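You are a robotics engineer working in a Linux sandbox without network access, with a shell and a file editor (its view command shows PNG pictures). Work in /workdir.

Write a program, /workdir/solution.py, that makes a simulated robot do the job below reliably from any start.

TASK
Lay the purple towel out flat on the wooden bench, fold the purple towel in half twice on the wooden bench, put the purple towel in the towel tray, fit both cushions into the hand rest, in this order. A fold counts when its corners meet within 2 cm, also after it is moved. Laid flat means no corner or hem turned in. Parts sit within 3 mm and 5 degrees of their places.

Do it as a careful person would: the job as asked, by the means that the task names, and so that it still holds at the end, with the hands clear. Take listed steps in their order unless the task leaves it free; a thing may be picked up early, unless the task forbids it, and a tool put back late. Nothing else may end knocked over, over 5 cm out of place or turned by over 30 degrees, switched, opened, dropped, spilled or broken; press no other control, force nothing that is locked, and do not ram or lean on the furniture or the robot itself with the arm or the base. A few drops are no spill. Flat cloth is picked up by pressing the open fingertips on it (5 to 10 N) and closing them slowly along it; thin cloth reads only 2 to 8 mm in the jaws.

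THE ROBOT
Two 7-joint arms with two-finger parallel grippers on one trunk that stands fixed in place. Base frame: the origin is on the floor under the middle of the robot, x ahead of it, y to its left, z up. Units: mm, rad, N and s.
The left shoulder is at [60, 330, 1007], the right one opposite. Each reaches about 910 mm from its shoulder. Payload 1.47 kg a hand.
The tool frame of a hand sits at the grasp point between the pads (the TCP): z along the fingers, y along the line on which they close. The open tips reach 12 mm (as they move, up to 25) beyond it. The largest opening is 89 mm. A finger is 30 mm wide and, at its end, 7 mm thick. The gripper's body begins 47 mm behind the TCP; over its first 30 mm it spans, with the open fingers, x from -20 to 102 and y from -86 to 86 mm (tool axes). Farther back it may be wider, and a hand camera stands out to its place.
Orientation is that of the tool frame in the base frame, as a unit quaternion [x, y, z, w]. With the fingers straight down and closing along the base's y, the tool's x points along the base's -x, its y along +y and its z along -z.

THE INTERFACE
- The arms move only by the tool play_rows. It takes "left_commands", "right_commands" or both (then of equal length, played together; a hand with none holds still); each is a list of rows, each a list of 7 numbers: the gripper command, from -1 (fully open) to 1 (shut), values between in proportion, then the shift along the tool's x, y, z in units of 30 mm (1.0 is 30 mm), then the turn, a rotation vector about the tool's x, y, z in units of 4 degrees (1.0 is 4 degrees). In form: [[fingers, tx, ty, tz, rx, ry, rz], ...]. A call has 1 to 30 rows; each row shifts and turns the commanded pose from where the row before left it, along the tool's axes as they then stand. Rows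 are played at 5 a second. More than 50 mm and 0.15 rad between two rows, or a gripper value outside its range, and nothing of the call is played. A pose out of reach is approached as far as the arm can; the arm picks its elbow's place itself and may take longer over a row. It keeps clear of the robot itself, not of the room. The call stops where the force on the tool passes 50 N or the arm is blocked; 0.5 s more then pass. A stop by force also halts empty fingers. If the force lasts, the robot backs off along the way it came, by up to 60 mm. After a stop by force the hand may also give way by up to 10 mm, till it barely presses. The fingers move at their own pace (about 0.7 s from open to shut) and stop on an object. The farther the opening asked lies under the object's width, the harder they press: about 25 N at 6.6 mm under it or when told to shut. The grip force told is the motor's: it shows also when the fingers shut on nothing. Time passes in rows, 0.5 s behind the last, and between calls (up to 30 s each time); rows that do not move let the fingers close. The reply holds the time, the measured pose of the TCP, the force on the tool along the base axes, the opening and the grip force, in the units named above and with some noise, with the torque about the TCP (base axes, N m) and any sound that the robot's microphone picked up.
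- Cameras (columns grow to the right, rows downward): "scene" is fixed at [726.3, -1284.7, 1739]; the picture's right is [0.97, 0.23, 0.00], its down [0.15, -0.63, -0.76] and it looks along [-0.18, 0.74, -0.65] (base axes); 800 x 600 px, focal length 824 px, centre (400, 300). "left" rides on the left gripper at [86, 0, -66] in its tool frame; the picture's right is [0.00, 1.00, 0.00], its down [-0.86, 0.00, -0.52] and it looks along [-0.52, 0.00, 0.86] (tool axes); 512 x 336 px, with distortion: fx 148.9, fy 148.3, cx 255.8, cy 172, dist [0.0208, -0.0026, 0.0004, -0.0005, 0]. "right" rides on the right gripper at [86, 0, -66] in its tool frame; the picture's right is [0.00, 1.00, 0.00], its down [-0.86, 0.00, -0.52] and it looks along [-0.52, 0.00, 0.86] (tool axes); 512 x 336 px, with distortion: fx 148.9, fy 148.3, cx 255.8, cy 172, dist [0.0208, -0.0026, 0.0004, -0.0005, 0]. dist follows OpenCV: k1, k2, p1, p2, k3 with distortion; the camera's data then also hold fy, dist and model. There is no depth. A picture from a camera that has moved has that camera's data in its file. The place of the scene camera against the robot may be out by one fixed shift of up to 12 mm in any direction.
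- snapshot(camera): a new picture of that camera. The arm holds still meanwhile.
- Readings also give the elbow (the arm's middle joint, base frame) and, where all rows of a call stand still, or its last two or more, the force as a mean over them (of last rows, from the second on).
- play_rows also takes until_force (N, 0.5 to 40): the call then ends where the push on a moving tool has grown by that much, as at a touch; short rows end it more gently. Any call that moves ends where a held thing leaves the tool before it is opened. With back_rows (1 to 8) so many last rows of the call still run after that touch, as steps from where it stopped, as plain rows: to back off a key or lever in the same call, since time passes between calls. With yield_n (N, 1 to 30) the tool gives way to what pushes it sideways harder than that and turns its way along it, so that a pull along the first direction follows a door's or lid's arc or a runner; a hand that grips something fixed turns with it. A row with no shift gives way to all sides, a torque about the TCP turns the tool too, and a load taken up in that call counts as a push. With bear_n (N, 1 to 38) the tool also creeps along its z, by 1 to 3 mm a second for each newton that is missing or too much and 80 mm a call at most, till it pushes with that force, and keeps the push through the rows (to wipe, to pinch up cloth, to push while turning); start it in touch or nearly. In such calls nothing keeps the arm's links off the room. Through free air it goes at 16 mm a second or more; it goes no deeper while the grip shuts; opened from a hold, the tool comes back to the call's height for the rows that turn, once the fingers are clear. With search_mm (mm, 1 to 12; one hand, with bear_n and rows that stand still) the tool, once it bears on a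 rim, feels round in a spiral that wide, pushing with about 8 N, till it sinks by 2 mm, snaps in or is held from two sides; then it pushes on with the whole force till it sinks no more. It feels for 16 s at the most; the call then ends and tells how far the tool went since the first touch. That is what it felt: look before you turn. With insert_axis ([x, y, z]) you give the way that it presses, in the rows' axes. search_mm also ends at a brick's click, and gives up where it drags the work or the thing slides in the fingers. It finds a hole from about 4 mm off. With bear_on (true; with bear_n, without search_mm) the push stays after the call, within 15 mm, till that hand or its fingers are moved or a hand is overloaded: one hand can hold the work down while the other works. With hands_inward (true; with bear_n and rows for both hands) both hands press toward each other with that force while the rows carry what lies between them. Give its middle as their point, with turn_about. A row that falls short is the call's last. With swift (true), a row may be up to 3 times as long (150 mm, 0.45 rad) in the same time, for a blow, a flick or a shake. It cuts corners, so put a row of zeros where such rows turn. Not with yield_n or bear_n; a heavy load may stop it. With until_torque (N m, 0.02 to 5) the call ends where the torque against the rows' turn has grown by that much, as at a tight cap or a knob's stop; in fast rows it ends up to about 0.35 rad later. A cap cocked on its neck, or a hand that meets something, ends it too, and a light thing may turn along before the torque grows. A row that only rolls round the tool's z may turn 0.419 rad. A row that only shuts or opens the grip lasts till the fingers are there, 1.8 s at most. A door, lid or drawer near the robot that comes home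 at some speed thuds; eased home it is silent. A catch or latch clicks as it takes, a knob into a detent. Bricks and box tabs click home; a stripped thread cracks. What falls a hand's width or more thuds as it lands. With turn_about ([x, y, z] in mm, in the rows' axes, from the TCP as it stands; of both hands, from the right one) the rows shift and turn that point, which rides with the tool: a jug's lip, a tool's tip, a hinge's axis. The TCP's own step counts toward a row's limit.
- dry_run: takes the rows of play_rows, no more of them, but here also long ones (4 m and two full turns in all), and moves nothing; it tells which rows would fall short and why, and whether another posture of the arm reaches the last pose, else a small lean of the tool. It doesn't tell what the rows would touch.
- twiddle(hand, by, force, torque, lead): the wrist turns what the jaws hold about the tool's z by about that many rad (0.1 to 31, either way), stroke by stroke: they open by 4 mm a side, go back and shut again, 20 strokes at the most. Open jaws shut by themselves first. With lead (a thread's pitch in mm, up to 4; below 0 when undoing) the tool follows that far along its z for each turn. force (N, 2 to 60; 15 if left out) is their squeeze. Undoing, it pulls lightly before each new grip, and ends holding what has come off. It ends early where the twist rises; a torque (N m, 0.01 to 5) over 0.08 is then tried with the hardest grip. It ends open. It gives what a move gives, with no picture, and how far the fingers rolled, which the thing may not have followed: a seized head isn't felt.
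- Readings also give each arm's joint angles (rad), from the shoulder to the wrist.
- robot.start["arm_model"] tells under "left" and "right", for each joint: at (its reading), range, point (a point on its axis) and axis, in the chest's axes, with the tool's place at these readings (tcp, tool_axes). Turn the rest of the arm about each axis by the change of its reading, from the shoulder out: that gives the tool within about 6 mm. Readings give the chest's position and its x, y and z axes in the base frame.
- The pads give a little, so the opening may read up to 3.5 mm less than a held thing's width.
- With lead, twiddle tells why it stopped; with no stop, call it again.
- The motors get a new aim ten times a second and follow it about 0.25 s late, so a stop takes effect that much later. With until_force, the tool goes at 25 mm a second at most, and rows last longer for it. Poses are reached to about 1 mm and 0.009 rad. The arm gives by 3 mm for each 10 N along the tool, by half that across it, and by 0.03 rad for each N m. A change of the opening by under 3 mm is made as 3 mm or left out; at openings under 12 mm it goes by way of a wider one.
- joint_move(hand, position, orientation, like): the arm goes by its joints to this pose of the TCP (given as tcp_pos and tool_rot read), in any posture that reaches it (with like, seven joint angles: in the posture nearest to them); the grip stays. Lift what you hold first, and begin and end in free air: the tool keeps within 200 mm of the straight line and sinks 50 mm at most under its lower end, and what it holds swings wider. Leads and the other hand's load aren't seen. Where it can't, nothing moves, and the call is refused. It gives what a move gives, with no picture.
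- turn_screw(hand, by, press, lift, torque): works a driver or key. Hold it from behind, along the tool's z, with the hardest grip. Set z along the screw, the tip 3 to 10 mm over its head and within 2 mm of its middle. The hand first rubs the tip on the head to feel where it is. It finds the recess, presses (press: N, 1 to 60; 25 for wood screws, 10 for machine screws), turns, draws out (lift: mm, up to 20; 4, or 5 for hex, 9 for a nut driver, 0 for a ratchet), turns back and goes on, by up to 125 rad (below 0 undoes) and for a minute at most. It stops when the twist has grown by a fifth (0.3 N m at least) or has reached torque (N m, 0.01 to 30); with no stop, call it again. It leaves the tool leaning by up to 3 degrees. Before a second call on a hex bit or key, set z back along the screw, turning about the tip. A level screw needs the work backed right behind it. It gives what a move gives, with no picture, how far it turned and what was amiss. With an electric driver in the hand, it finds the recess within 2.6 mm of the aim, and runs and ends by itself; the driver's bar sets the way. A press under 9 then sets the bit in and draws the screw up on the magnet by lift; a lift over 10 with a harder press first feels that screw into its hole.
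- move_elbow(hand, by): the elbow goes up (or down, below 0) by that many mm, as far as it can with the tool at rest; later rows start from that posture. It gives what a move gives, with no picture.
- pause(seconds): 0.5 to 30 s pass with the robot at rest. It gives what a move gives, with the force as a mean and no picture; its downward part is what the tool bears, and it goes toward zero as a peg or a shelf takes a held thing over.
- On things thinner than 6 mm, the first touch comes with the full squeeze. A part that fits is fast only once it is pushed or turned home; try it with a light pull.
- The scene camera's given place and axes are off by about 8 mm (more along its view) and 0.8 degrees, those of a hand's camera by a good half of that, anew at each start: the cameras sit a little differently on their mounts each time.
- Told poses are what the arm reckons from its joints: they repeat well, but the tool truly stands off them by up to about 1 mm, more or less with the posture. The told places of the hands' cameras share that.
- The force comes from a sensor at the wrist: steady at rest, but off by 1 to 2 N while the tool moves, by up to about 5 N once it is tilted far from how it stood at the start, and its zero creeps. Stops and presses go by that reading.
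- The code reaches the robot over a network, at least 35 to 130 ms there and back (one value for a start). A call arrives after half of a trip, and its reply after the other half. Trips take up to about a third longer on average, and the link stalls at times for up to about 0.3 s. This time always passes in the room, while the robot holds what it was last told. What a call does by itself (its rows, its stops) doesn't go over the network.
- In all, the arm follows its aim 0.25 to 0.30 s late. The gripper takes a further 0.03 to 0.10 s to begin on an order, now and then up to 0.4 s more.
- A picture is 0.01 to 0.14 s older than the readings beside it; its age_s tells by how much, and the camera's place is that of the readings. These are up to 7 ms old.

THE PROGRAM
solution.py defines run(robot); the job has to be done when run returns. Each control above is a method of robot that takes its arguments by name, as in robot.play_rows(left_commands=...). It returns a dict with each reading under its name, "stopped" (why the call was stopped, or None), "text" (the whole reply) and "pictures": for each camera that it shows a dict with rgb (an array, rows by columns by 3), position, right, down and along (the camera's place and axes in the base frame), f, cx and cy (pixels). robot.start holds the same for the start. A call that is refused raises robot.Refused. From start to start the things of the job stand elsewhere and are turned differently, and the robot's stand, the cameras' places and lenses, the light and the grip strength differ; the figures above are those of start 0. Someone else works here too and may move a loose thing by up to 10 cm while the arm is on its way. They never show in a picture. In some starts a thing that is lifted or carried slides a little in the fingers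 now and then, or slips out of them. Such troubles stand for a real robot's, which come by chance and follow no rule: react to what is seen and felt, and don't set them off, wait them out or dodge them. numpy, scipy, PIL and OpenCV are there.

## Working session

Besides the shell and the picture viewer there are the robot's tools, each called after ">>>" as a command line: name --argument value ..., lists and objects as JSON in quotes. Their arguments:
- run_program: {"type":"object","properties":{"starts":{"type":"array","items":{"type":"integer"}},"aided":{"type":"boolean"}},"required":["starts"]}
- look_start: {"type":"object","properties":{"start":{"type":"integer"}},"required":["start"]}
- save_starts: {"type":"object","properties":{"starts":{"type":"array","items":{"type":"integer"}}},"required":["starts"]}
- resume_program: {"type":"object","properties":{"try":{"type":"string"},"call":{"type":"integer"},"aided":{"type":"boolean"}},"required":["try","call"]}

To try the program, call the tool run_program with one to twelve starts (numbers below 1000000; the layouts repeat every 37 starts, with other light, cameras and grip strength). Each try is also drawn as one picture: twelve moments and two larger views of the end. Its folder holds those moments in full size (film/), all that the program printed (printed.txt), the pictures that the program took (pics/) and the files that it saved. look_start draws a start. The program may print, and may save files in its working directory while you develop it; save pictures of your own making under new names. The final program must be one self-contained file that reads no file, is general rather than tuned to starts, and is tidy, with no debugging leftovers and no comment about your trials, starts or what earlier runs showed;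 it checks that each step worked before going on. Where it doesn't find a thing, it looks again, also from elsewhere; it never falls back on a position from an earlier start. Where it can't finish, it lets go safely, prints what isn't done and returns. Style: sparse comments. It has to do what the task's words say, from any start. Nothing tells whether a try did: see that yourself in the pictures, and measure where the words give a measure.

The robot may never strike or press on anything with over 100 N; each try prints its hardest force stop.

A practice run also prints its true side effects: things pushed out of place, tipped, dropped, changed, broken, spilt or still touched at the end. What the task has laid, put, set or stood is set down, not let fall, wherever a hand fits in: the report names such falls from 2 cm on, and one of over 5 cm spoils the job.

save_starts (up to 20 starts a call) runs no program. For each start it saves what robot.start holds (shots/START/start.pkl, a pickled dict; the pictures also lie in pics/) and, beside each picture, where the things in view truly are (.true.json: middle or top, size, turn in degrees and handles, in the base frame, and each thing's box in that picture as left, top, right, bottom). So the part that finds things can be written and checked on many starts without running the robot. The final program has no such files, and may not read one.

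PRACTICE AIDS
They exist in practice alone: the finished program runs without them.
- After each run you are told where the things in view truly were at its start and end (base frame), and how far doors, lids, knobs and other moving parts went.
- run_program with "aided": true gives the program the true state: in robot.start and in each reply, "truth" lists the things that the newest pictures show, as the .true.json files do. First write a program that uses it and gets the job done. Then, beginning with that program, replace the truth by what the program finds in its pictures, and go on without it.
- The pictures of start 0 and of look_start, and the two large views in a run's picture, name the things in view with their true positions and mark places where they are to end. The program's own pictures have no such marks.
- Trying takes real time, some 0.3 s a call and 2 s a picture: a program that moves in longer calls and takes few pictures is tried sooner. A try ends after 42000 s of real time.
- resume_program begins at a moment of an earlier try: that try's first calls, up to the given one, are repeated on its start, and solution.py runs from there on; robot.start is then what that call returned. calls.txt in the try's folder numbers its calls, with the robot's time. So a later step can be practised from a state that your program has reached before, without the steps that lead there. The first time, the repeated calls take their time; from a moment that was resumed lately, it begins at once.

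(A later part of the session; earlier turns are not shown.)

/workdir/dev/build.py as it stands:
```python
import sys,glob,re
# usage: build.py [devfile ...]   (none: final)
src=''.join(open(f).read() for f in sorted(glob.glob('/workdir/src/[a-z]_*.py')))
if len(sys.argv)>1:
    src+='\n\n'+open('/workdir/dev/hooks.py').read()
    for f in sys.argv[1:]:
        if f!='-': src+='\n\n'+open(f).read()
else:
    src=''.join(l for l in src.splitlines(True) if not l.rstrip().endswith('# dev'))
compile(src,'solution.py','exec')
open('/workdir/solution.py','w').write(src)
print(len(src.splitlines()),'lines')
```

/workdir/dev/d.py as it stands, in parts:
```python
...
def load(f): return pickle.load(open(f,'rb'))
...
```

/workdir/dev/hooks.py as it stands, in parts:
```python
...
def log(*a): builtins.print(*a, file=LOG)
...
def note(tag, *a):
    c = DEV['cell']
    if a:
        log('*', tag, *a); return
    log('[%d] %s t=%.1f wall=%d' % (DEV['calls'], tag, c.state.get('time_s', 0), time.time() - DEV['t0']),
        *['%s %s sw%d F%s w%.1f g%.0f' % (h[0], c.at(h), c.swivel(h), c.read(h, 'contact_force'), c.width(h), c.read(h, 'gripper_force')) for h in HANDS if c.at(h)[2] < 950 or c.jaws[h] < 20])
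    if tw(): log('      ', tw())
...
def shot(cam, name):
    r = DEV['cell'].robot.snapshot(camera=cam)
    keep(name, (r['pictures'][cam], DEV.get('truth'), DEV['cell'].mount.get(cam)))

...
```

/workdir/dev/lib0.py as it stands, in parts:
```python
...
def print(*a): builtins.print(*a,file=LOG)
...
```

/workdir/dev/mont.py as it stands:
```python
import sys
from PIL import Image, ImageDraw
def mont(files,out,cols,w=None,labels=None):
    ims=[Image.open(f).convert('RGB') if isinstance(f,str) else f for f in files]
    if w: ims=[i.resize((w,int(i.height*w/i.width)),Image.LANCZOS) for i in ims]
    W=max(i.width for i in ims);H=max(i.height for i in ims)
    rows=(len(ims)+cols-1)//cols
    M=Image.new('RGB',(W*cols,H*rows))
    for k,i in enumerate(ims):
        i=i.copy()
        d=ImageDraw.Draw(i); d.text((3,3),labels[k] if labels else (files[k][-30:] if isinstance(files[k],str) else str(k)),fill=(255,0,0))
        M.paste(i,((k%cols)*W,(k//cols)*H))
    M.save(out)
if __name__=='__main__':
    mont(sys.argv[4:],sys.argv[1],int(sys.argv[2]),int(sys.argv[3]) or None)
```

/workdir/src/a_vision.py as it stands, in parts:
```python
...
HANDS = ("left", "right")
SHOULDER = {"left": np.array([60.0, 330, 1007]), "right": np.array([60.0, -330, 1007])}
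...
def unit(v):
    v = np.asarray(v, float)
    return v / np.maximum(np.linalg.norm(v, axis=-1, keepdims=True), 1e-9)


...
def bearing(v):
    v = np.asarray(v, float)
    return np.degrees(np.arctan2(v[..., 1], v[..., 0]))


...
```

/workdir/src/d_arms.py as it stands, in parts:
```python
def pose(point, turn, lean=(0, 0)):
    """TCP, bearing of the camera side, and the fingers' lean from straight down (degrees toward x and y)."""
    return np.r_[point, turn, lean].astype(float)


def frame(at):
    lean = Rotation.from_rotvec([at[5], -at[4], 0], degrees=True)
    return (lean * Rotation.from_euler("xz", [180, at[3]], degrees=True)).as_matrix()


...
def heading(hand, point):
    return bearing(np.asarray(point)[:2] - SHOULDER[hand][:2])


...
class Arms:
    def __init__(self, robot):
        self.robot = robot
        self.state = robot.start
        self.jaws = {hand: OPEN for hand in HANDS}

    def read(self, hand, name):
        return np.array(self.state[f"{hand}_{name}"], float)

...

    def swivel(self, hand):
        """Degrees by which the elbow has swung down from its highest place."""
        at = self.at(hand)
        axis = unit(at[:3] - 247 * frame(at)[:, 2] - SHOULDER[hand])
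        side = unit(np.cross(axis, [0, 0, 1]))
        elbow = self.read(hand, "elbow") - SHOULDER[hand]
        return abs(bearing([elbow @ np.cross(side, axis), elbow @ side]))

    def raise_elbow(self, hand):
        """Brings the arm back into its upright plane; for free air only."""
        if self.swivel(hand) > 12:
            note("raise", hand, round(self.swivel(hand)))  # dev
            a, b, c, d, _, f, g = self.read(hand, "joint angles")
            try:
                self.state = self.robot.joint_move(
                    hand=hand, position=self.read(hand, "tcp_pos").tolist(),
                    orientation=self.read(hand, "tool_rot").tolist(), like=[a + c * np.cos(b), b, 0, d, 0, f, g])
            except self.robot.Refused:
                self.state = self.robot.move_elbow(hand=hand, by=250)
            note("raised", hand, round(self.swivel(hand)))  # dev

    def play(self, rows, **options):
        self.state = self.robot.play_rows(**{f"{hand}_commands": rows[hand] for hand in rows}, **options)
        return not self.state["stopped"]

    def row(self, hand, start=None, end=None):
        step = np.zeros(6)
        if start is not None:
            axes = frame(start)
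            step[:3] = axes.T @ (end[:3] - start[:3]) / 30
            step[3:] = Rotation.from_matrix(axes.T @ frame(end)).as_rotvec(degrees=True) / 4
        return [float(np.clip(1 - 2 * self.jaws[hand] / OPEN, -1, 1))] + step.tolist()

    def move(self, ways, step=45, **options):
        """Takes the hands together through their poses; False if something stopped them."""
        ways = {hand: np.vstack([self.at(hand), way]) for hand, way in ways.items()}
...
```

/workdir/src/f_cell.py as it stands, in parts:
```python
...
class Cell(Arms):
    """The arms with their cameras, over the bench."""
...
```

View /workdir/runs/014_start4/film.png

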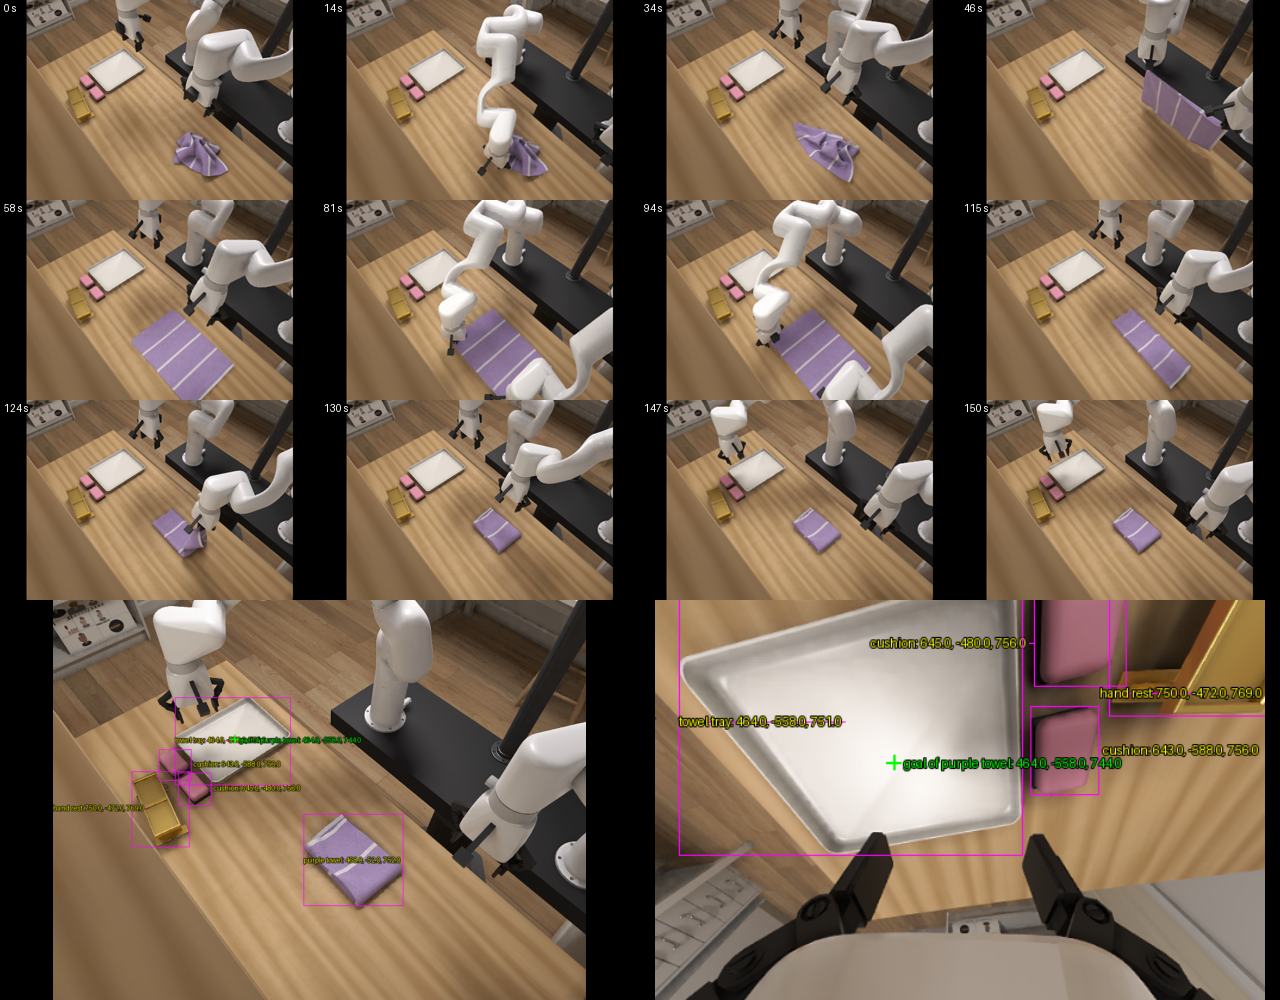

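```bash
cd /workdir; python3 -c "
import pickle,numpy as np
np.set_printoptions(precision=3,suppress=True,linewidth=200)
for n in (0,4):
  s=pickle.load(open('shots/%d/start.pkl'%n,'rb'))
  print([k for k in s])
  for h in ('left','right'):
    m=s['arm_model'][h]
    print(h,{k:v for k,v in m.items() if k!='joints'})
    for j in m.get('joints',[]): print('  ',j)
  print(s['left_joint angles'],s['left_tcp_pos'],s['left_elbow'],s['right_joint angles'],s['right_tcp_pos'])
"; cat dev/e4.py; grep -h "" runs/012_start30/log.txt | head -60 | cut -c1-200
```

```text
['stopped', 'text', 'time_s', 'left_tcp_pos', 'left_tool_rot', 'left_contact_force', 'left_wrist_torque', 'left_gripper_width', 'left_gripper_force', 'left_joint angles', 'left_elbow', 'right_tcp_pos', 'right_tool_rot', 'right_contact_force', 'right_wrist_torque', 'right_gripper_width', 'right_gripper_force', 'right_joint angles', 'right_elbow', 'chest position', 'chest axes', 'pictures', 'arm_model']
left {'at': [0.5873, -0.15411, 0.11292, 1.89595, 0.01745, 1.39888, -2.44503], 'range': [[-3.05433, 3.05433], [-2.02458, 2.05949], [-3.05433, 3.05433], [-0.05236, 3.15905], [-3.05433, 3.05433], [-1.65806, 3.10669], [-3.05433, 3.05433]], 'point': [[60.0, 330.0, 0.0], [60.0, 330.0, 0.0], [22.5, 354.9, 289.5], [62.2, 321.4, 297.5], [330.5, 95.6, 315.3], [330.5, 95.6, 315.3], [388.8, 46.9, 218.3]], 'axis': [[0.0, 0.0, -1.0], [0.5541, 0.8325, 0.0], [0.1278, -0.0851, -0.9881], [0.6433, 0.7654, 0.0173], [-0.7562, 0.6316, 0.171], [0.6411, 0.7675, 0.0002], [-0.0002, -0.0001, 1.0]], 'slides': [False, False, False, False, False, False, False], 'tcp': [388.8, 46.9, 68.5], 'tool_axes': [[-1.0, -0.0007, -0.0002], [-0.0007, 1.0, 0.0001], [0.0002, 0.0001, -1.0]]}
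right {'at': [-0.46548, -0.29688, -0.45623, 1.96576, -0.12985, 1.44583, 2.25339], 'range': [[-3.05433, 3.05433], [-2.02458, 2.05949], [-3.05433, 3.05433], [-0.05236, 3.15905], [-3.05433, 3.05433], [-1.65806, 3.10669], [-3.05433, 3.05433]], 'point': [[60.0, -330.0, 0.0], [60.0, -330.0, 0.0], [-16.6, -291.5, 280.2], [13.3, -332.4, 294.0], [226.0, -609.8, 327.2], [226.0, -609.8, 327.2], [274.0, -668.7, 230.2]], 'axis': [[0.0, 0.0, 1.0], [0.4488, 0.8936, 0.0], [-0.2615, 0.1313, 0.9562], [0.7793, 0.6132, 0.1289], [0.6262, -0.7695, -0.1254], [0.7757, 0.6312, 0.0005], [-0.0002, 0.001, -1.0]], 'slides': [False, False, False, False, False, False, False], 'tcp': [274.0, -668.5, 80.4], 'tool_axes': [[-1.0, -0.0004, 0.0002], [-0.0004, 1.0, 0.001], [-0.0002, 0.001, -1.0]]}
[0.586, -0.154, 0.113, 1.895, 0.017, 1.398, -2.445] [388.8, 46.9, 1075.5] [62.0, 321.0, 1305.0] [-0.466, -0.297, -0.456, 1.965, -0.129, 1.445, 2.253] [274.1, -668.4, 1087.3]
['stopped', 'text', 'time_s', 'left_tcp_pos', 'left_tool_rot', 'left_contact_force', 'left_wrist_torque', 'left_gripper_width', 'left_gripper_force', 'left_joint angles', 'left_elbow', 'right_tcp_pos', 'right_tool_rot', 'right_contact_force', 'right_wrist_torque', 'right_gripper_width', 'right_gripper_force', 'right_joint angles', 'right_elbow', 'chest position', 'chest axes', 'pictures', 'arm_model']
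left {'at': [0.46164, 0.09128, 0.20001, 1.67691, -0.0192, 1.3741, -2.47715], 'range': [[-3.05433, 3.05433], [-2.02458, 2.05949], [-3.05433, 3.05433], [-0.05236, 3.15905], [-3.05433, 3.05433], [-1.65806, 3.10669], [-3.05433, 3.05433]], 'point': [[60.0, 330.0, 0.0], [60.0, 330.0, 0.0], [83.9, 318.1, 291.8], [125.1, 286.0, 287.1], [402.4, 70.6, 296.6], [402.4, 70.6, 296.6], [462.3, 23.8, 199.7]], 'axis': [[0.0, 0.0, -1.0], [0.4454, 0.8953, 0.0], [-0.0816, 0.0406, -0.9958], [0.6136, 0.7894, -0.0181], [-0.7723, 0.6048, 0.1943], [0.6167, 0.7872, 0.0007], [-0.0014, 0.0002, 1.0]], 'slides': [False, False, False, False, False, False, False], 'tcp': [462.6, 23.7, 49.9], 'tool_axes': [[-1.0, 0.0, -0.0014], [0.0, 1.0, -0.0002], [0.0014, -0.0002, -1.0]]}
right {'at': [-1.04982, -0.47368, 0.71192, 2.16159, 0.30962, 1.36083, 2.68013], 'range': [[-3.05433, 3.05433], [-2.02458, 2.05949], [-3.05433, 3.05433], [-0.05236, 3.15905], [-3.05433, 3.05433], [-1.65806, 3.10669], [-3.05433, 3.05433]], 'point': [[60.0, -330.0, 0.0], [60.0, -330.0, 0.0], [-6.5, -214.1, 260.7], [40.8, -227.7, 278.9], [365.0, -362.6, 279.5], [365.0, -362.6, 279.5], [433.0, -396.5, 182.5]], 'axis': [[0.0, 0.0, 1.0], [0.8674, 0.4977, 0.0], [-0.227, 0.3956, 0.8899], [0.3674, 0.8811, -0.298], [0.8755, -0.4357, -0.2089], [0.4455, 0.8953, 0.0], [-0.0003, 0.0002, -1.0]], 'slides': [False, False, False, False, False, False, False], 'tcp': [433.0, -396.5, 32.7], 'tool_axes': [[-1.0, 0.0003, 0.0003], [0.0003, 1.0, 0.0002], [-0.0003, 0.0002, -1.0]]}
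[0.461, 0.091, 0.201, 1.677, -0.019, 1.374, -2.477] [462.7, 23.7, 1056.9] [125.1, 286.0, 1294.0] [-1.051, -0.473, 0.712, 2.161, 0.309, 1.361, 2.681] [433.1, -396.5, 1039.7]
def run(robot):
    cell = Cell(robot)
    rec=[]
    def put(tag):
        rec.append((tag,{k:v for k,v in cell.state.items() if k not in('pictures','truth','text')}))
        log(tag,cell.state['time_s'],cell.at('left'),'elbow',cell.read('left','elbow'),np.degrees(cell.read('left','joint angles')), '| R', cell.at('right'),cell.read('right','elbow'),np.degrees(cell.read('right','joint angles')))
    def go(p,turn,n=1,lean=(0,0)):
        a={h:cell.at(h) for h in HANDS}
        g={'left':pose(p,turn,lean),'right':pose([p[0],-p[1]-200,p[2]],-turn,(lean[0],-lean[1]))}
        for k in np.arange(1,n+1)/n:
            cell.move({h:a[h]+(g[h]-a[h])*k for h in HANDS}); put('go')
    put('start')
    go([450,200,1050],0,6)
    go([450,200,1050],90,3)
    go([450,200,1050],-90,6)
    go([450,200,1050],0,3)
    for _ in range(3): cell.shift(HANDS,[0,0,0]); put('still')
    go([660,60,900],-70,3)
    go([340,240,1060],-60,4)
    go([660,240,900],-45,4)
    cell.state=cell.robot.move_elbow(hand='left',by=200); put('elbow up')
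    cell.state=cell.robot.move_elbow(hand='right',by=200); put('elbow up')
    go([340,240,1060],-60,4)
    cell.state=cell.robot.move_elbow(hand='left',by=200); put('elbow up')
    cell.state=cell.robot.move_elbow(hand='right',by=200); put('elbow up')
    go([550,200,900],-170,4)
    go([340,240,1060],-80,4)
    go([660,240,900],-45,4)
    go([500,50,1000],0,3,(18,0))
    keep('rec',(rec,robot.start['arm_model']))
mount {'left': array([ 3. , -1.8, -7.6, -0. , -0.4,  0.6]), 'right': array([-3.2, -0.4,  1.7,  0.3, -0.2, -0.7])}
start 0.0 [ 474.   238.7 1015.  -180.1   -0.    -0.1] elbow [  64.1  351.8 1304. ] [  36.7  -11.2  -22.4  120.    -4.4   70.4 -163.9] | R [ 380.3 -571.2 1104.4 -180.2    0.1   -0. ] [  49.1 -306.1 130
go 2.0 [ 469.9  232.2 1020.9 -150.     0.    -0.1] elbow [  61.   350.1 1304. ] [  34.   -11.6  -18.9  119.6   -3.9   71.3 -133.3] | R [ 391.9 -542.9 1094.7 -150.2    0.    -0.1] [  41. -303. 1303.] [
go 3.7 [ 465.8  226.1 1027.3 -119.9    0.1   -0.1] elbow [  57.9  347.8 1304. ] [  31.2  -12.   -15.4  119.3   -3.3   72.3 -102.7] | R [ 404.  -514.  1087.1 -119.7    0.1   -0.1] [  33.9 -303.1 1301.9
go 5.1 [ 462.2  218.9 1032.   -90.1    0.     0. ] elbow [  55.   345.  1304.2] [ 28.5 -12.1 -11.9 118.8  -2.6  73.2 -72.4] | R [ 415.6 -485.3 1076.9  -90.2   -0.2    0. ] [  28.8 -304.8 1302. ] [-30.
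go 6.7 [ 458.2  213.1 1039.3  -60.1    0.    -0. ] elbow [  52.   342.9 1303.9] [ 25.8 -12.5  -8.5 118.1  -1.9  74.3 -42.1] | R [ 426.8 -457.1 1068.3  -60.5    0.2   -0.1] [  25.  -309.1 1302.1] [-25.
go 8.4 [ 453.9  206.3 1043.7  -29.9   -0.    -0.1] elbow [  48.9  340.  1304. ] [ 22.9 -12.8  -5.  117.8  -1.1  75.1 -11.5] | R [ 437.7 -428.6 1059.6  -29.9    0.1    0.4] [  25.9 -314.1 1302. ] [-19.
go 10.0 [ 449.5  199.9 1050.5   -0.2   -0.    -0.1] elbow [  44.9  336.9 1303.9] [ 20.1 -13.3  -1.5 117.2  -0.2  76.1  18.5] | R [ 450.5 -400.2 1049.8    0.1   -0.1   -0. ] [  31.  -320.1 1303.2] [-13
go 11.6 [ 449.7  199.9 1050.4   30.    -0.1   -0.1] elbow [  43.9  334.1 1303.9] [ 16.8 -13.3   1.4 117.2   0.5  76.1  48.1] | R [ 450.4 -400.8 1049.8  -30.1   -0.1    0. ] [  31.8 -315.9 1303.1] [-17
go 13.3 [ 449.4  199.8 1050.4   60.    -0.1    0.2] elbow [  43.   330.1 1304. ] [ 13.6 -13.2   4.4 117.    0.9  76.3  77.6] | R [ 449.7 -399.7 1049.6  -60.     0.2   -0.1] [  31.2 -310.  1302.9] [-20
go 14.9 [ 450.5  200.2 1049.6   89.8    0.2    0.2] elbow [  42.   327.  1304.2] [ 10.3 -13.4   7.3 117.3   1.5  75.9 106.9] | R [ 450.4 -400.  1050.5  -89.8    0.1   -0.1] [  33.  -305.8 1302.1] [-24
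go 16.5 [ 450.4  200.  1049.9   59.6    0.3    0. ] elbow [  42.   329.9 1304. ] [ 13.1 -13.4   4.8 117.4   1.   75.8  77.2] | R [ 450.4 -399.9 1050.5  -59.7    0.1   -0.1] [  32.2 -311.1 1303.1] [-20
go 18.0 [ 450.4  200.3 1049.4   30.1   -0.2    0.2] elbow [  45.  332. 1304.] [ 15.8 -13.    2.4 117.    0.5  76.2  48. ] | R [ 450.3 -400.4 1050.3  -29.8    0.1   -0. ] [  31.9 -313.1 1303. ] [-19.  
go 19.6 [ 450.3  200.2 1050.3   -0.5    0.5    0.1] elbow [  43.1  336.  1304.1] [ 18.5 -13.5   0.  117.5  -0.2  75.6  18.2] | R [ 449.9 -399.7 1050.3   -0.1   -0.2   -0.1] [  32. -318. 1303.] [-15.  
go 21.2 [ 449.9  200.1 1049.9  -29.7   -0.1   -0.3] elbow [  46.7  342.1 1304.1] [ 24.6 -13.3  -5.7 117.2  -0.9  76.  -10.5] | R [ 450.7 -400.3 1050.2   29.8    0.3    0.2] [  29.  -323.2 1302.9] [-11
go 22.9 [ 450.2  200.2 1049.7  -60.1   -0.1    0.1] elbow [  47.9  343.9 1304.1] [ 27.3 -13.3  -7.9 117.2  -1.9  76.1 -40.1] | R [ 449.9 -399.4 1050.1   60.4   -0.1   -0.2] [  29. -328. 1303.] [ -7.3 
go 24.5 [ 449.9  200.4 1050.7  -90.2   -0.1    0.1] elbow [  49.2  347.1 1304. ] [ 29.9 -13.5 -10.2 117.1  -2.5  76.2 -69.5] | R [ 449.5 -400.1 1050.    89.9    0.1    0.2] [  26.9 -333.  1302.9] [ -3
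go 26.1 [ 449.8  200.5 1050.7  -59.7   -0.1    0.1] elbow [  48.1  343.  1304.1] [ 26.5 -13.3  -7.2 117.   -1.8  76.3 -39.9] | R [ 449.9 -400.2 1049.9   59.7   -0.1   -0.1] [  28.9 -329.1 1302.8] [ -6
go 27.6 [ 450.1  199.9 1049.6  -30.3   -0.1    0. ] elbow [  46.9  340.1 1304. ] [ 23.2 -13.2  -4.3 117.2  -1.   76.1 -10.9] | R [ 449.9 -400.4 1050.    29.9   -0.1   -0. ] [  30.1 -324.8 1303.1] [-10
go 29.2 [ 450.6  200.1 1050.     0.     0.1    0. ] elbow [  45.  337. 1304.] [ 19.9 -13.3  -1.3 117.3  -0.4  75.9  18.7] | R [ 450.  -399.8 1049.7    0.1    0.1    0.1] [  30.1 -320.1 1303. ] [-13.6 
still 30.1 [ 450.5  199.9 1049.9    0.     0.1    0. ] elbow [  45.  337. 1304.] [ 19.9 -13.2  -1.3 117.2  -0.4  75.9  18.7] | R [ 450.1 -399.9 1050.6    0.2    0.1    0.1] [  30.1 -320.1 1303. ] [-13
still 30.9 [ 450.5  199.9 1050.     0.     0.1    0. ] elbow [  45.  337. 1304.] [ 19.9 -13.2  -1.3 117.2  -0.4  75.9  18.7] | R [ 450.1 -399.9 1050.5    0.2    0.1    0.1] [  30.1 -320.1 1303. ] [-13
still 31.7 [ 450.5  199.9 1049.9    0.     0.1    0. ] elbow [  45.  337. 1304.] [ 19.9 -13.2  -1.3 117.2  -0.4  75.9  18.7] | R [ 450.1 -399.9 1050.5    0.2    0.1    0.1] [  30.1 -320.1 1303. ] [-13
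go 33.3 [ 519.6  153.  1000.1  -23.2    0.2    0.2] elbow [ 124.1  305.  1297. ] [ 21.9   3.2  -0.8 107.8  -0.2  69.   -2. ] | R [ 520.3 -352.8 1000.3   23.5   -0.     0.1] [  98.  -331.1 1302. ] [ -8
go 34.8 [590.5 106.9 950.6 -46.7   0.   -0.3] elbow [ 202.9  272.9 1262.1] [ 21.1  21.    2.   92.4  -0.5  66.5 -23.6] | R [ 590.1 -307.1  950.3   46.9    0.1    0.2] [ 174.  -332.9 1282. ] [ -5.6  12
go 37.1 [659.9  59.8 900.6 -70.2   0.2   0.4] elbow [ 274.9  238.  1192. ] [ 22.6  41.5   2.8  68.5  -2.4  70.  -44.7] | R [ 660.  -260.9  901.    69.6    0.3   -0.2] [ 249.1 -333.  1237. ] [ -5.   29
go 39.1 [580.2 104.5 939.4 -67.6  -0.1  -0.1] elbow [ 197.9  275.  1265. ] [ 20.8  19.8   3.1  95.9  -1.1  64.3 -43.3] | R [ 580.3 -306.   940.3   67.4    0.2   -0.3] [ 166.9 -337.2 1284. ] [-10.8  11
go 40.5 [499.6 150.  980.4 -65.    0.3   0.2] elbow [ 110.  309. 1300.] [ 19.6   0.4   2.8 114.3  -0.4  65.1 -42.4] | R [ 500.  -350.1  980.7   64.6   -0.     0.3] [  82.  -324.9 1304.1] [-14.6  -6.1 
go 41.7 [ 420.6  195.7 1020.3  -62.7    0.     0.3] elbow [  21.1  341.  1302. ] [ 18.5 -17.9   1.8 126.4   0.4  71.6 -42.5] | R [ 419.6 -395.8 1020.1   62.7    0.3   -0.3] [   1. -306. 1298.] [-17.  
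go 43.0 [ 340.1  239.8 1059.9  -60.    -0.1    0.1] elbow [ -65.   368.9 1274. ] [ 17.4 -36.3   0.3 133.7   0.2  82.7 -42.3] | R [ 340.7 -439.8 1059.7   59.9   -0.     0.3] [ -56.8 -289.2 1278. ] [-19
go 44.8 [ 419.6  239.6 1021.2  -56.1   -0.1    0.1] elbow [   6.9  346.1 1300.2] [ 15.6 -20.8  -1.2 128.7  -0.5  72.2 -41.5] | R [ 419.7 -439.6 1020.2   56.2   -0.2   -0.3] [  14.2 -312.9 1300.9] [-18
go 46.2 [500.  239.7 979.7 -52.7  -0.3   0.2] elbow [  91.   324.  1302.9] [ 14.2  -4.   -2.5 119.3  -0.3  65.1 -40.8] | R [ 500.3 -439.9  979.5   52.6   -0.     0.4] [  94.9 -337.9 1302.9] [-17.6  -3
go 48.0 [580.  239.6 940.6 -48.8   0.3  -0.2] elbow [ 170.   308.  1283.1] [ 12.9  12.   -3.4 106.5   1.   61.2 -39.6] | R [ 580.9 -439.8  940.4   48.7   -0.1   -0. ] [ 175.  -357.9 1280. ] [-15.7  13
go 49.8 [660.8 240.6 899.5 -44.8  -0.1  -0.1] elbow [ 248.9  296.  1233.9] [ 11.3  30.1  -3.7  87.2   2.3  63.  -37.7] | R [ 660.1 -440.3  899.6   44.9    0.3   -0. ] [ 248.9 -370.8 1232.9] [-13.4  30
   TXT[33] ['left hand out of reach, approached as far as the arm can: row 1']
elbow up 50.7 [660.6 240.5 899.6 -44.8  -0.1  -0.1] elbow [ 248.9  296.  1233.9] [ 11.4  30.1  -3.7  87.2   2.3  63.  -37.7] | R [ 660.  -440.3  899.7   44.9    0.3   -0. ] [ 248.9 -370.8 1232.9] [-13
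   TXT[34] ['right hand out of reach, approached as far as the arm can: row 1']
elbow up 51.7 [660.6 240.5 899.6 -44.8  -0.1  -0.1] elbow [ 248.9  296.  1233.9] [ 11.4  30.1  -3.7  87.2   2.3  63.  -37.7] | R [ 660.  -440.3  899.7   44.9    0.3   -0. ] [ 248.9 -370.8 1232.9] [-13
go 52.8 [580.4 240.1 939.7 -48.7   0.2  -0.2] elbow [ 172.1  308.  1282. ] [ 12.4  12.3  -2.9 106.3   0.9  61.2 -39.6] | R [ 580.1 -440.6  939.6   48.4    0.4   -0.1] [ 173.  -357.9 1281.2] [-15.9  12
go 54.6 [500.7 240.1 979.4 -52.5  -0.3   0.3] elbow [  92.1  324.1 1302.9] [ 13.3  -3.9  -1.7 119.2  -0.3  65.1 -40.7] | R [ 500.2 -440.6  980.9   52.5   -0.3    0.4] [  95.  -337.9 1301.9] [-17.5  -3
go 56.0 [ 419.9  241.  1019.5  -56.1   -0.    -0.3] elbow [   7.   344.1 1299.8] [ 14.5 -20.8  -0.7 129.    0.1  71.8 -42.3] | R [ 419.1 -440.3 1019.1   56.5    0.4   -0.2] [  12.8 -308.8 1299.9] [-20
go 57.8 [ 340.5  239.5 1059.9  -60.1    0.    -0. ] elbow [ -64.1  370.9 1274.2] [ 18.3 -36.3  -0.3 133.7  -0.2  82.5 -42.1] | R [ 342.2 -440.2 1059.8   59.8   -0.1    0.2] [ -54.8 -287.1 1278.1] [-20
   TXT[39] ['left hand out of reach, approached as far as the arm can: row 1']
elbow up 58.7 [ 340.5  239.5 1059.8  -60.1    0.    -0. ] elbow [ -64.1  370.9 1274.2] [ 18.3 -36.3  -0.3 133.7  -0.2  82.5 -42.1] | R [ 342.1 -440.3 1059.9   59.8   -0.1    0.1] [ -54.8 -287.1 1278.1
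   TXT[40] ['right hand out of reach, approached as far as the arm can: row 1']
elbow up 59.7 [ 340.5  239.5 1059.8  -60.1    0.    -0. ] elbow [ -64.1  370.9 1274.2] [ 18.3 -36.3  -0.3 133.7  -0.2  82.5 -42.1] | R [ 342.1 -440.3 1059.9   59.8   -0.1    0.2] [ -54.8 -287.1 1278.1
go 61.9 [ 391.4  230.  1020.5  -87.6    0.2    0.1] elbow [ -12.1  368.1 1293. ] [ 24.1 -26.   -6.  132.9  -2.9  72.9 -68.1] | R [ 393.3 -429.4 1020.5   87.6    0.     0.2] [ -17.1 -315.  1294. ] [ -1
go 63.4 [ 445.6  220.   979.5 -115.    -0.5    0.2] elbow [  49.   347.1 1304.2] [ 28.2 -13.4 -11.3 128.5  -2.9  65.2 -96.6] | R [ 445.6 -420.2  979.6  114.9   -0.3    0. ] [  36.8 -332.  1303.9] [  -
go 64.9 [ 498.1  209.4  940.  -142.6    0.1   -0.2] elbow [ 103.9  320.  1301.1] [  29.5   -1.4  -14.1  123.2   -0.2   58.  -127. ] | R [ 497.9 -410.4  940.7  142.4   -0.1   -0.1] [  97.1 -338.  1302.
go 66.6 [ 549.9  200.1  900.1 -169.9    0.2   -0.1] elbow [ 160.9  292.  1283.8] [  27.1   11.2  -12.9  114.9    3.1   54.  -157.2] | R [ 550.2 -400.8  899.7  170.    -0.1   -0.1] [ 155.  -360.9 1287.
go 68.2 [ 497.5  209.5  940.5 -147.4    0.2    0.1] elbow [ 103.8  320.  1301.1] [  28.8   -1.5  -13.3  123.2   -0.4   58.1 -131.6] | R [ 497.5 -409.7  939.3  147.5    0.4    0. ] [  96.  -331.2 1302.
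go 69.6 [ 444.7  220.   979.8 -125.    -0.    -0.2] elbow [  45.9  348.  1303.9] [  27.4  -13.9  -10.7  129.2   -2.8   64.6 -106.7] | R [ 444.7 -420.5  979.6  125.    -0.1    0.1] [  43.8 -301.1 1303.
go 71.2 [ 392.3  230.3 1020.3 -102.8    0.2   -0.1] elbow [ -12.  368. 1293.] [ 24.1 -25.9  -6.1 132.9  -2.8  72.7 -83.4] | R [ 392.9 -430.9 1020.9  102.5   -0.3   -0. ] [   1.1 -265.1 1292. ] [ -37.5
go 72.7 [ 340.6  239.7 1059.7  -79.9    0.1    0.1] elbow [ -62.2  379.  1273.9] [ 21.  -36.3  -2.2 133.7  -1.4  82.6 -60.5] | R [ 339.6 -439.4 1059.4   79.9    0.5   -0.2] [ -33.1 -228.8 1271. ] [ -4
go 73.7 [ 420.6  239.7 1020.5  -71.2   -0.3    0.1] elbow [  11.2  350.1 1299.8] [ 18.4 -20.3  -3.8 128.3  -1.4  72.4 -55.9] | R [ 419.7 -439.5 1019.2   71.2   -0.1    0.2] [  31.  -267.9 1297.1] [-45
go 74.9 [500.1 240.7 979.5 -62.3   0.1   0.1] elbow [  90.  326. 1303.] [ 16.5  -4.4  -4.9 119.8  -0.6  64.5 -50.4] | R [ 499.7 -439.2  979.6   62.7    0.5   -0.1] [  93.9 -326.1 1303. ] [-46.1  -4.6 
go 76.7 [580.4 240.  940.5 -54.1   0.2   0.3] elbow [ 171.   304.9 1281.9] [ 15.1  12.3  -5.7 106.2   1.1  61.4 -45. ] | R [ 579.2 -440.7  940.6   53.4   -0.1   -0.1] [ 168.  -387.  1278.3] [-41.   15
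go 78.7 [660.3 238.8 900.8 -44.7  -0.   -0.1] elbow [ 247.1  291.1 1235. ] [ 13.6  29.9  -6.3  87.5   3.7  62.8 -38.3] | R [ 659.9 -440.2  900.3   45.2    0.3   -0.1] [ 242.1 -413.  1227.9] [-31.4  32
go 80.8 [606.9 177.5 932.5 -29.8   6.1  -0.2] elbow [ 183.8  285.1 1274. ] [ 22.7  16.2  -7.3 103.9   0.6  54.1 -14.5] | R [ 608.2 -375.7  933.1   30.3    6.1   -0.2] [ 173.1 -370.1 1279. ] [-32.1  14
go 82.2 [553.7 112.  967.8 -15.   12.   -0.1] elbow [ 131.9  293.  1292.9] [ 31.1   5.7  -5.7 113.3  -5.9  50.3  13.8] | R [ 553.1 -314.3  966.7   14.7   11.9    0.3] [  94.  -318.2 1301.9] [-30.2  -4
```

View /workdir/runs/014_start0/film.png

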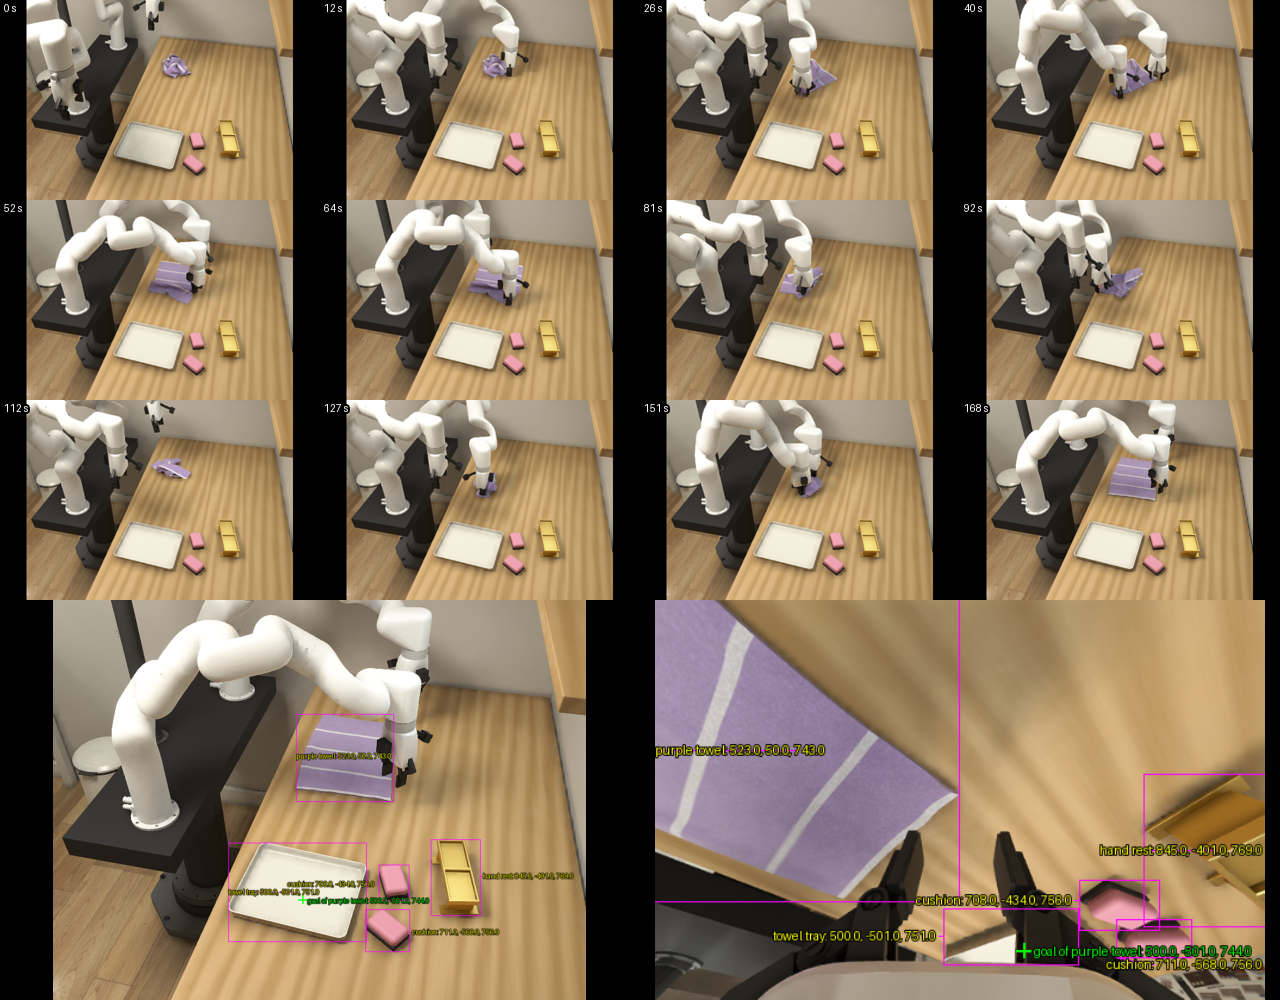

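```bash
cd /workdir; python3 - <<'E'
import re
s=open('src/d_arms.py').read()
old=s[s.index('    def swivel(self, hand):'):s.index('    def play(self')]
new='''    def swivel(self, hand):
        """Degrees by which the elbow has swung out of the arm's upright plane."""
        at = self.at(hand)
        axis = unit(at[:3] - 247 * frame(at)[:, 2] - SHOULDER[hand])
        side = unit(np.cross(axis, [0, 0, 1]))
        elbow = self.read(hand, "elbow") - SHOULDER[hand]
        return abs(bearing([elbow @ np.cross(side, axis), elbow @ side]))

    def posture(self, hand, at):
        """Joint angles for a pose with the elbow on top."""
        model = {key: np.array(value) for key, value in self.model[hand].items()}

        def misfit(angles):
            point, axes = model["tcp"], model["tool_axes"].T
            turns = Rotation.from_rotvec(model["axis"] * (angles - model["at"])[:, None]).as_matrix()
            for turn, pivot in zip(turns[::-1], model["point"][::-1]):
                point, axes = turn @ (point - pivot) + pivot, turn @ axes
            return np.r_[point + (0, 0, SHOULDER[hand][2]) - at[:3], 300 * (axes - frame(at)).ravel(), 50 * angles[2]]

        side, way = 1 if hand == "left" else -1, heading(hand, at)
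        return least_squares(misfit, np.radians([-side * way, 15, 0, 100, 0, 70, side * (at[3] - way)])).x

    def raise_elbow(self, hand):
        """Brings the arm back into its upright plane; for free air only."""
        if self.swivel(hand) > 8 or abs(self.read(hand, "joint angles")[2]) > 0.3:
            note("raise", hand, round(self.swivel(hand)), np.degrees(self.read(hand, "joint angles")))  # dev
            try:
                self.state = self.robot.joint_move(
                    hand=hand, position=self.read(hand, "tcp_pos").tolist(),
                    orientation=self.read(hand, "tool_rot").tolist(), like=self.posture(hand, self.at(hand)).tolist())
            except self.robot.Refused:
                self.state = self.robot.move_elbow(hand=hand, by=250)
            note("raised", hand, round(self.swivel(hand)), np.degrees(self.read(hand, "joint angles")))  # dev

'''
s=s.replace(old,new).replace('''        self.state = robot.start
''','''        self.state = robot.start
        self.model = robot.start["arm_model"]
''')
open('src/d_arms.py','w').write(s)
E
cat > /tmp/t.py <<'E'
exec(open('/workdir/dev/d.py').read())
import time
for n in (0,4):
    s=load('/workdir/shots/%d/start.pkl'%n)
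    class R: start=s
    a=Arms(R)
    for h in HANDS:
        t=time.time(); q=a.posture(h,a.at(h)); print(h,a.at(h),np.degrees(q),np.degrees(a.read(h,'joint angles')),time.time()-t)
for at in ([340,227,1050,106,0,0],[340,227,1050,106,-25,0],[430,320,1010,0,0,0],[340,330,1010,0,0,0],[400,240,765,-135,0,0],[400,240,765,-135,-10,0],[340,240,765,-135,0,0],[370,50,1010,0,12,0],[330,260,1080,0,12,0],[480,-133,770,-100,0,0],[680,200,765,45,0,0]):
    print(at,np.degrees(a.posture('left',np.array(at,float))))
E
python3 /tmp/t.py
cat > dev/e5.py <<'E'
def run(robot):
    cell = Cell(robot)
    def put(tag): log(tag,cell.state['time_s'],cell.at('left'),'sw%d'%cell.swivel('left'),'elbow',cell.read('left','elbow'),np.degrees(cell.read('left','joint angles')))
    def jm(g):
        try:
            cell.state=cell.robot.joint_move(hand='left',position=g[:3].tolist(),orientation=Rotation.from_matrix(frame(g)).as_quat().tolist(),like=cell.posture('left',g).tolist()); put('jm')
        except robot.Refused as e: log('refused',e)
    def go(g,n,name):
        a=cell.at('left')
        for k in np.arange(1,n+1)/n:
            ok=cell.move({'left':a+(g-a)*k}); put('go')
            if not ok: shot('scene',name); break
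    cell.move({'right':pose([430,-380,1010],0)})
    jm(pose([460,-60,1000],0)); go(pose([340,330,1010],0),4,'b1')
    jm(pose([500,60,900],-6)); go(pose([340,150,1050],106),2,'b2'); go(pose([340,227,1050],106),2,'b3')
    jm(pose([500,60,900],-6)); go(pose([340,150,1050],106,(-25,0)),2,'b4'); go(pose([340,227,1050],106,(-25,0)),2,'b5')
    jm(pose([460,-60,1000],0)); go(pose([430,320,1010],0),2,'b6')
E
python3 dev/build.py dev/e5.py
```

```text
left [ 388.8    46.9  1075.5  -179.89    0.      0.  ] [  40.73   -8.76   -0.    108.63    0.01   80.15 -139.16] [  33.58   -8.82    6.47  108.58    0.97   80.1  -140.09] 0.012426376342773438
right [ 274.1  -668.4  1087.3  -180.      0.      0.11] [-57.73 -14.97   0.   112.73   0.06  82.34 122.27] [-26.7  -17.02 -26.13 112.59  -7.39  82.79 129.09] 0.007952451705932617
left [ 462.7    23.7  1056.9  -180.      0.11    0.  ] [  37.29    5.13   -0.     96.09   -0.07   78.7  -142.7 ] [  26.41    5.21   11.52   96.09   -1.09   78.72 -141.92] 0.006928920745849609
right [ 433.1 -396.5 1039.7 -180.     0.     0. ] [-10.1  -19.42   0.   124.5   -0.    74.92 169.9 ] [-60.22 -27.1   40.79 123.82  17.7   77.98 153.61] 0.007931232452392578
[340, 227, 1050, 106, 0, 0] [ 20.18 -35.65  -0.   134.96  -0.    80.7  126.17]
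[340, 227, 1050, 106, -25, 0] [ 14.75 -14.51   0.   117.12   6.3  101.6  120.69]
[430, 320, 1010, 0, 0, 0] [  1.56 -20.66  -0.   130.42  -0.    70.24   1.56]
[340, 330, 1010, 0, 0, 0] [  0.02 -39.73  -0.   143.96  -0.    75.77   0.01]
[400, 240, 765, -135, 0, 0] [  14.83    3.41    0.    153.45   -0.01   23.14 -120.17]
[400, 240, 765, -135, -10, 0] [  13.84    7.96   -0.    144.75    3.95   37.08 -124.52]
[340, 240, 765, -135, 0, 0] [  17.83   -5.74    0.    164.73   -0.01   21.02 -117.17]
[370, 50, 1010, 0, 12, 0] [ 46.25 -17.8   -0.   130.49 -10.06  59.35  50.78]
[330, 260, 1080, 0, 12, 0] [ 17.49 -49.56  -0.   140.91  -3.68  77.22  17.94]
[480, -133, 770, -100, 0, 0] [ 47.8   43.56  -0.    87.48   0.    48.97 -52.21]
[680, 200, 765, 45, 0, 0] [11.84 45.68 -0.   84.62  0.   49.71 56.83]
818 lines
```

>>> run_program --starts '[0,4,30,3]' --aided true

```text
start 0: the program ran to its end; ended at 40 s after 19 calls; force stops 0; side effects: none; picture: runs/015_start0/film.png
truly, at the start (base frame, mm): purple towel middle [491.0, 141.0, 762.0], its own corners [[407.0, 194.0, 743.0], [494.0, 86.0, 743.0], [607.0, 109.0, 743.0], [438.0, 219.0, 755.0]], 26% lying open; wooden bench top [730.0, -145.0, 740.0], turned 90.0 degrees; mani tray top [500.0, -501.0, 744.0], turned -94.0 degrees; hand rest middle [845.0, -401.0, 769.0], turned -79.0 degrees; cushion middle [708.0, -434.0, 756.0], turned -70.0 degrees; cushion middle [711.0, -568.0, 756.0], turned -34.0 degrees; towel tray middle [500.0, -501.0, 751.0], turned -94.0 degrees
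truly, at the end (base frame, mm): purple towel middle [491.0, 141.0, 762.0], its own corners [[407.0, 194.0, 743.0], [494.0, 86.0, 743.0], [607.0, 109.0, 743.0], [438.0, 219.0, 755.0]], 26% lying open; wooden bench top [730.0, -145.0, 740.0], turned 90.0 degrees; mani tray top [500.0, -501.0, 744.0], turned -94.0 degrees; hand rest middle [845.0, -401.0, 769.0], turned -79.0 degrees; cushion middle [708.0, -434.0, 756.0], turned -70.0 degrees; cushion middle [711.0, -568.0, 756.0], turned -34.0 degrees; towel tray middle [500.0, -501.0, 751.0], turned -94.0 degrees

start 4: the program ran to its end; ended at 38 s after 19 calls; force stops 0; side effects: none; picture: runs/015_start4/film.png
truly, at the start (base frame, mm): purple towel middle [471.0, 96.0, 762.0], its own corners [[378.0, 136.0, 743.0], [474.0, 37.0, 743.0], [587.0, 61.0, 743.0], [430.0, 242.0, 744.0]], 29% lying open; wooden bench top [680.0, -195.0, 740.0], turned 90.0 degrees; mani tray top [464.0, -558.0, 744.0], turned -90.0 degrees; hand rest middle [750.0, -472.0, 769.0], turned -101.0 degrees; cushion middle [645.0, -480.0, 756.0], turned -90.0 degrees; cushion middle [643.0, -588.0, 756.0], turned -89.0 degrees; towel tray middle [464.0, -558.0, 751.0], turned -90.0 degrees
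truly, at the end (base frame, mm): purple towel middle [471.0, 96.0, 762.0], its own corners [[378.0, 136.0, 743.0], [474.0, 37.0, 743.0], [587.0, 61.0, 743.0], [430.0, 242.0, 744.0]], 29% lying open; wooden bench top [680.0, -195.0, 740.0], turned 90.0 degrees; mani tray top [464.0, -558.0, 744.0], turned -90.0 degrees; hand rest middle [750.0, -472.0, 769.0], turned -101.0 degrees; cushion middle [645.0, -480.0, 756.0], turned -90.0 degrees; cushion middle [643.0, -588.0, 756.0], turned -89.0 degrees; towel tray middle [464.0, -558.0, 751.0], turned -90.0 degrees

start 30: the program ran to its end; ended at 41 s after 19 calls; force stops 0; side effects: none; picture: runs/015_start30/film.png
truly, at the start (base frame, mm): purple towel middle [411.0, 406.0, 762.0], its own corners [[328.0, 467.0, 743.0], [403.0, 351.0, 743.0], [521.0, 369.0, 745.0], [405.0, 560.0, 744.0]], 29% lying open; wooden bench top [630.0, 5.0, 740.0], turned 90.0 degrees; mani tray top [398.0, -371.0, 744.0], turned -93.0 degrees; hand rest middle [704.0, -290.0, 769.0], turned 78.0 degrees; cushion middle [588.0, -241.0, 756.0], turned -91.0 degrees; cushion middle [588.0, -423.0, 756.0], turned -89.0 degrees; towel tray middle [398.0, -371.0, 751.0], turned -93.0 degrees
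truly, at the end (base frame, mm): purple towel middle [411.0, 406.0, 762.0], its own corners [[328.0, 467.0, 743.0], [403.0, 351.0, 743.0], [521.0, 369.0, 745.0], [405.0, 560.0, 744.0]], 29% lying open; wooden bench top [630.0, 5.0, 740.0], turned 90.0 degrees; mani tray top [398.0, -371.0, 744.0], turned -93.0 degrees; hand rest middle [704.0, -290.0, 769.0], turned 78.0 degrees; cushion middle [588.0, -241.0, 756.0], turned -91.0 degrees; cushion middle [588.0, -423.0, 756.0], turned -89.0 degrees; towel tray middle [398.0, -371.0, 751.0], turned -93.0 degrees

start 3: the program ran to its end; ended at 42 s after 19 calls; force stops 0; side effects: none; picture: runs/015_start3/film.png
truly, at the start (base frame, mm): purple towel middle [473.0, 315.0, 763.0], its own corners [[389.0, 372.0, 743.0], [473.0, 262.0, 743.0], [588.0, 283.0, 743.0], [430.0, 395.0, 749.0]], 25% lying open; wooden bench top [630.0, -45.0, 740.0], turned 90.0 degrees; mani tray top [404.0, -390.0, 744.0], turned -93.0 degrees; hand rest middle [698.0, -374.0, 769.0], turned -96.0 degrees; cushion middle [597.0, -315.0, 756.0], turned -84.0 degrees; cushion middle [589.0, -460.0, 756.0], turned -90.0 degrees; towel tray middle [404.0, -390.0, 751.0], turned -93.0 degrees
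truly, at the end (base frame, mm): purple towel middle [473.0, 315.0, 763.0], its own corners [[389.0, 372.0, 743.0], [473.0, 262.0, 743.0], [588.0, 283.0, 743.0], [430.0, 395.0, 749.0]], 25% lying open; wooden bench top [630.0, -45.0, 740.0], turned 90.0 degrees; mani tray top [404.0, -390.0, 744.0], turned -93.0 degrees; hand rest middle [698.0, -374.0, 769.0], turned -96.0 degrees; cushion middle [597.0, -315.0, 756.0], turned -84.0 degrees; cushion middle [589.0, -460.0, 756.0], turned -90.0 degrees; towel tray middle [404.0, -390.0, 751.0], turned -93.0 degrees
```

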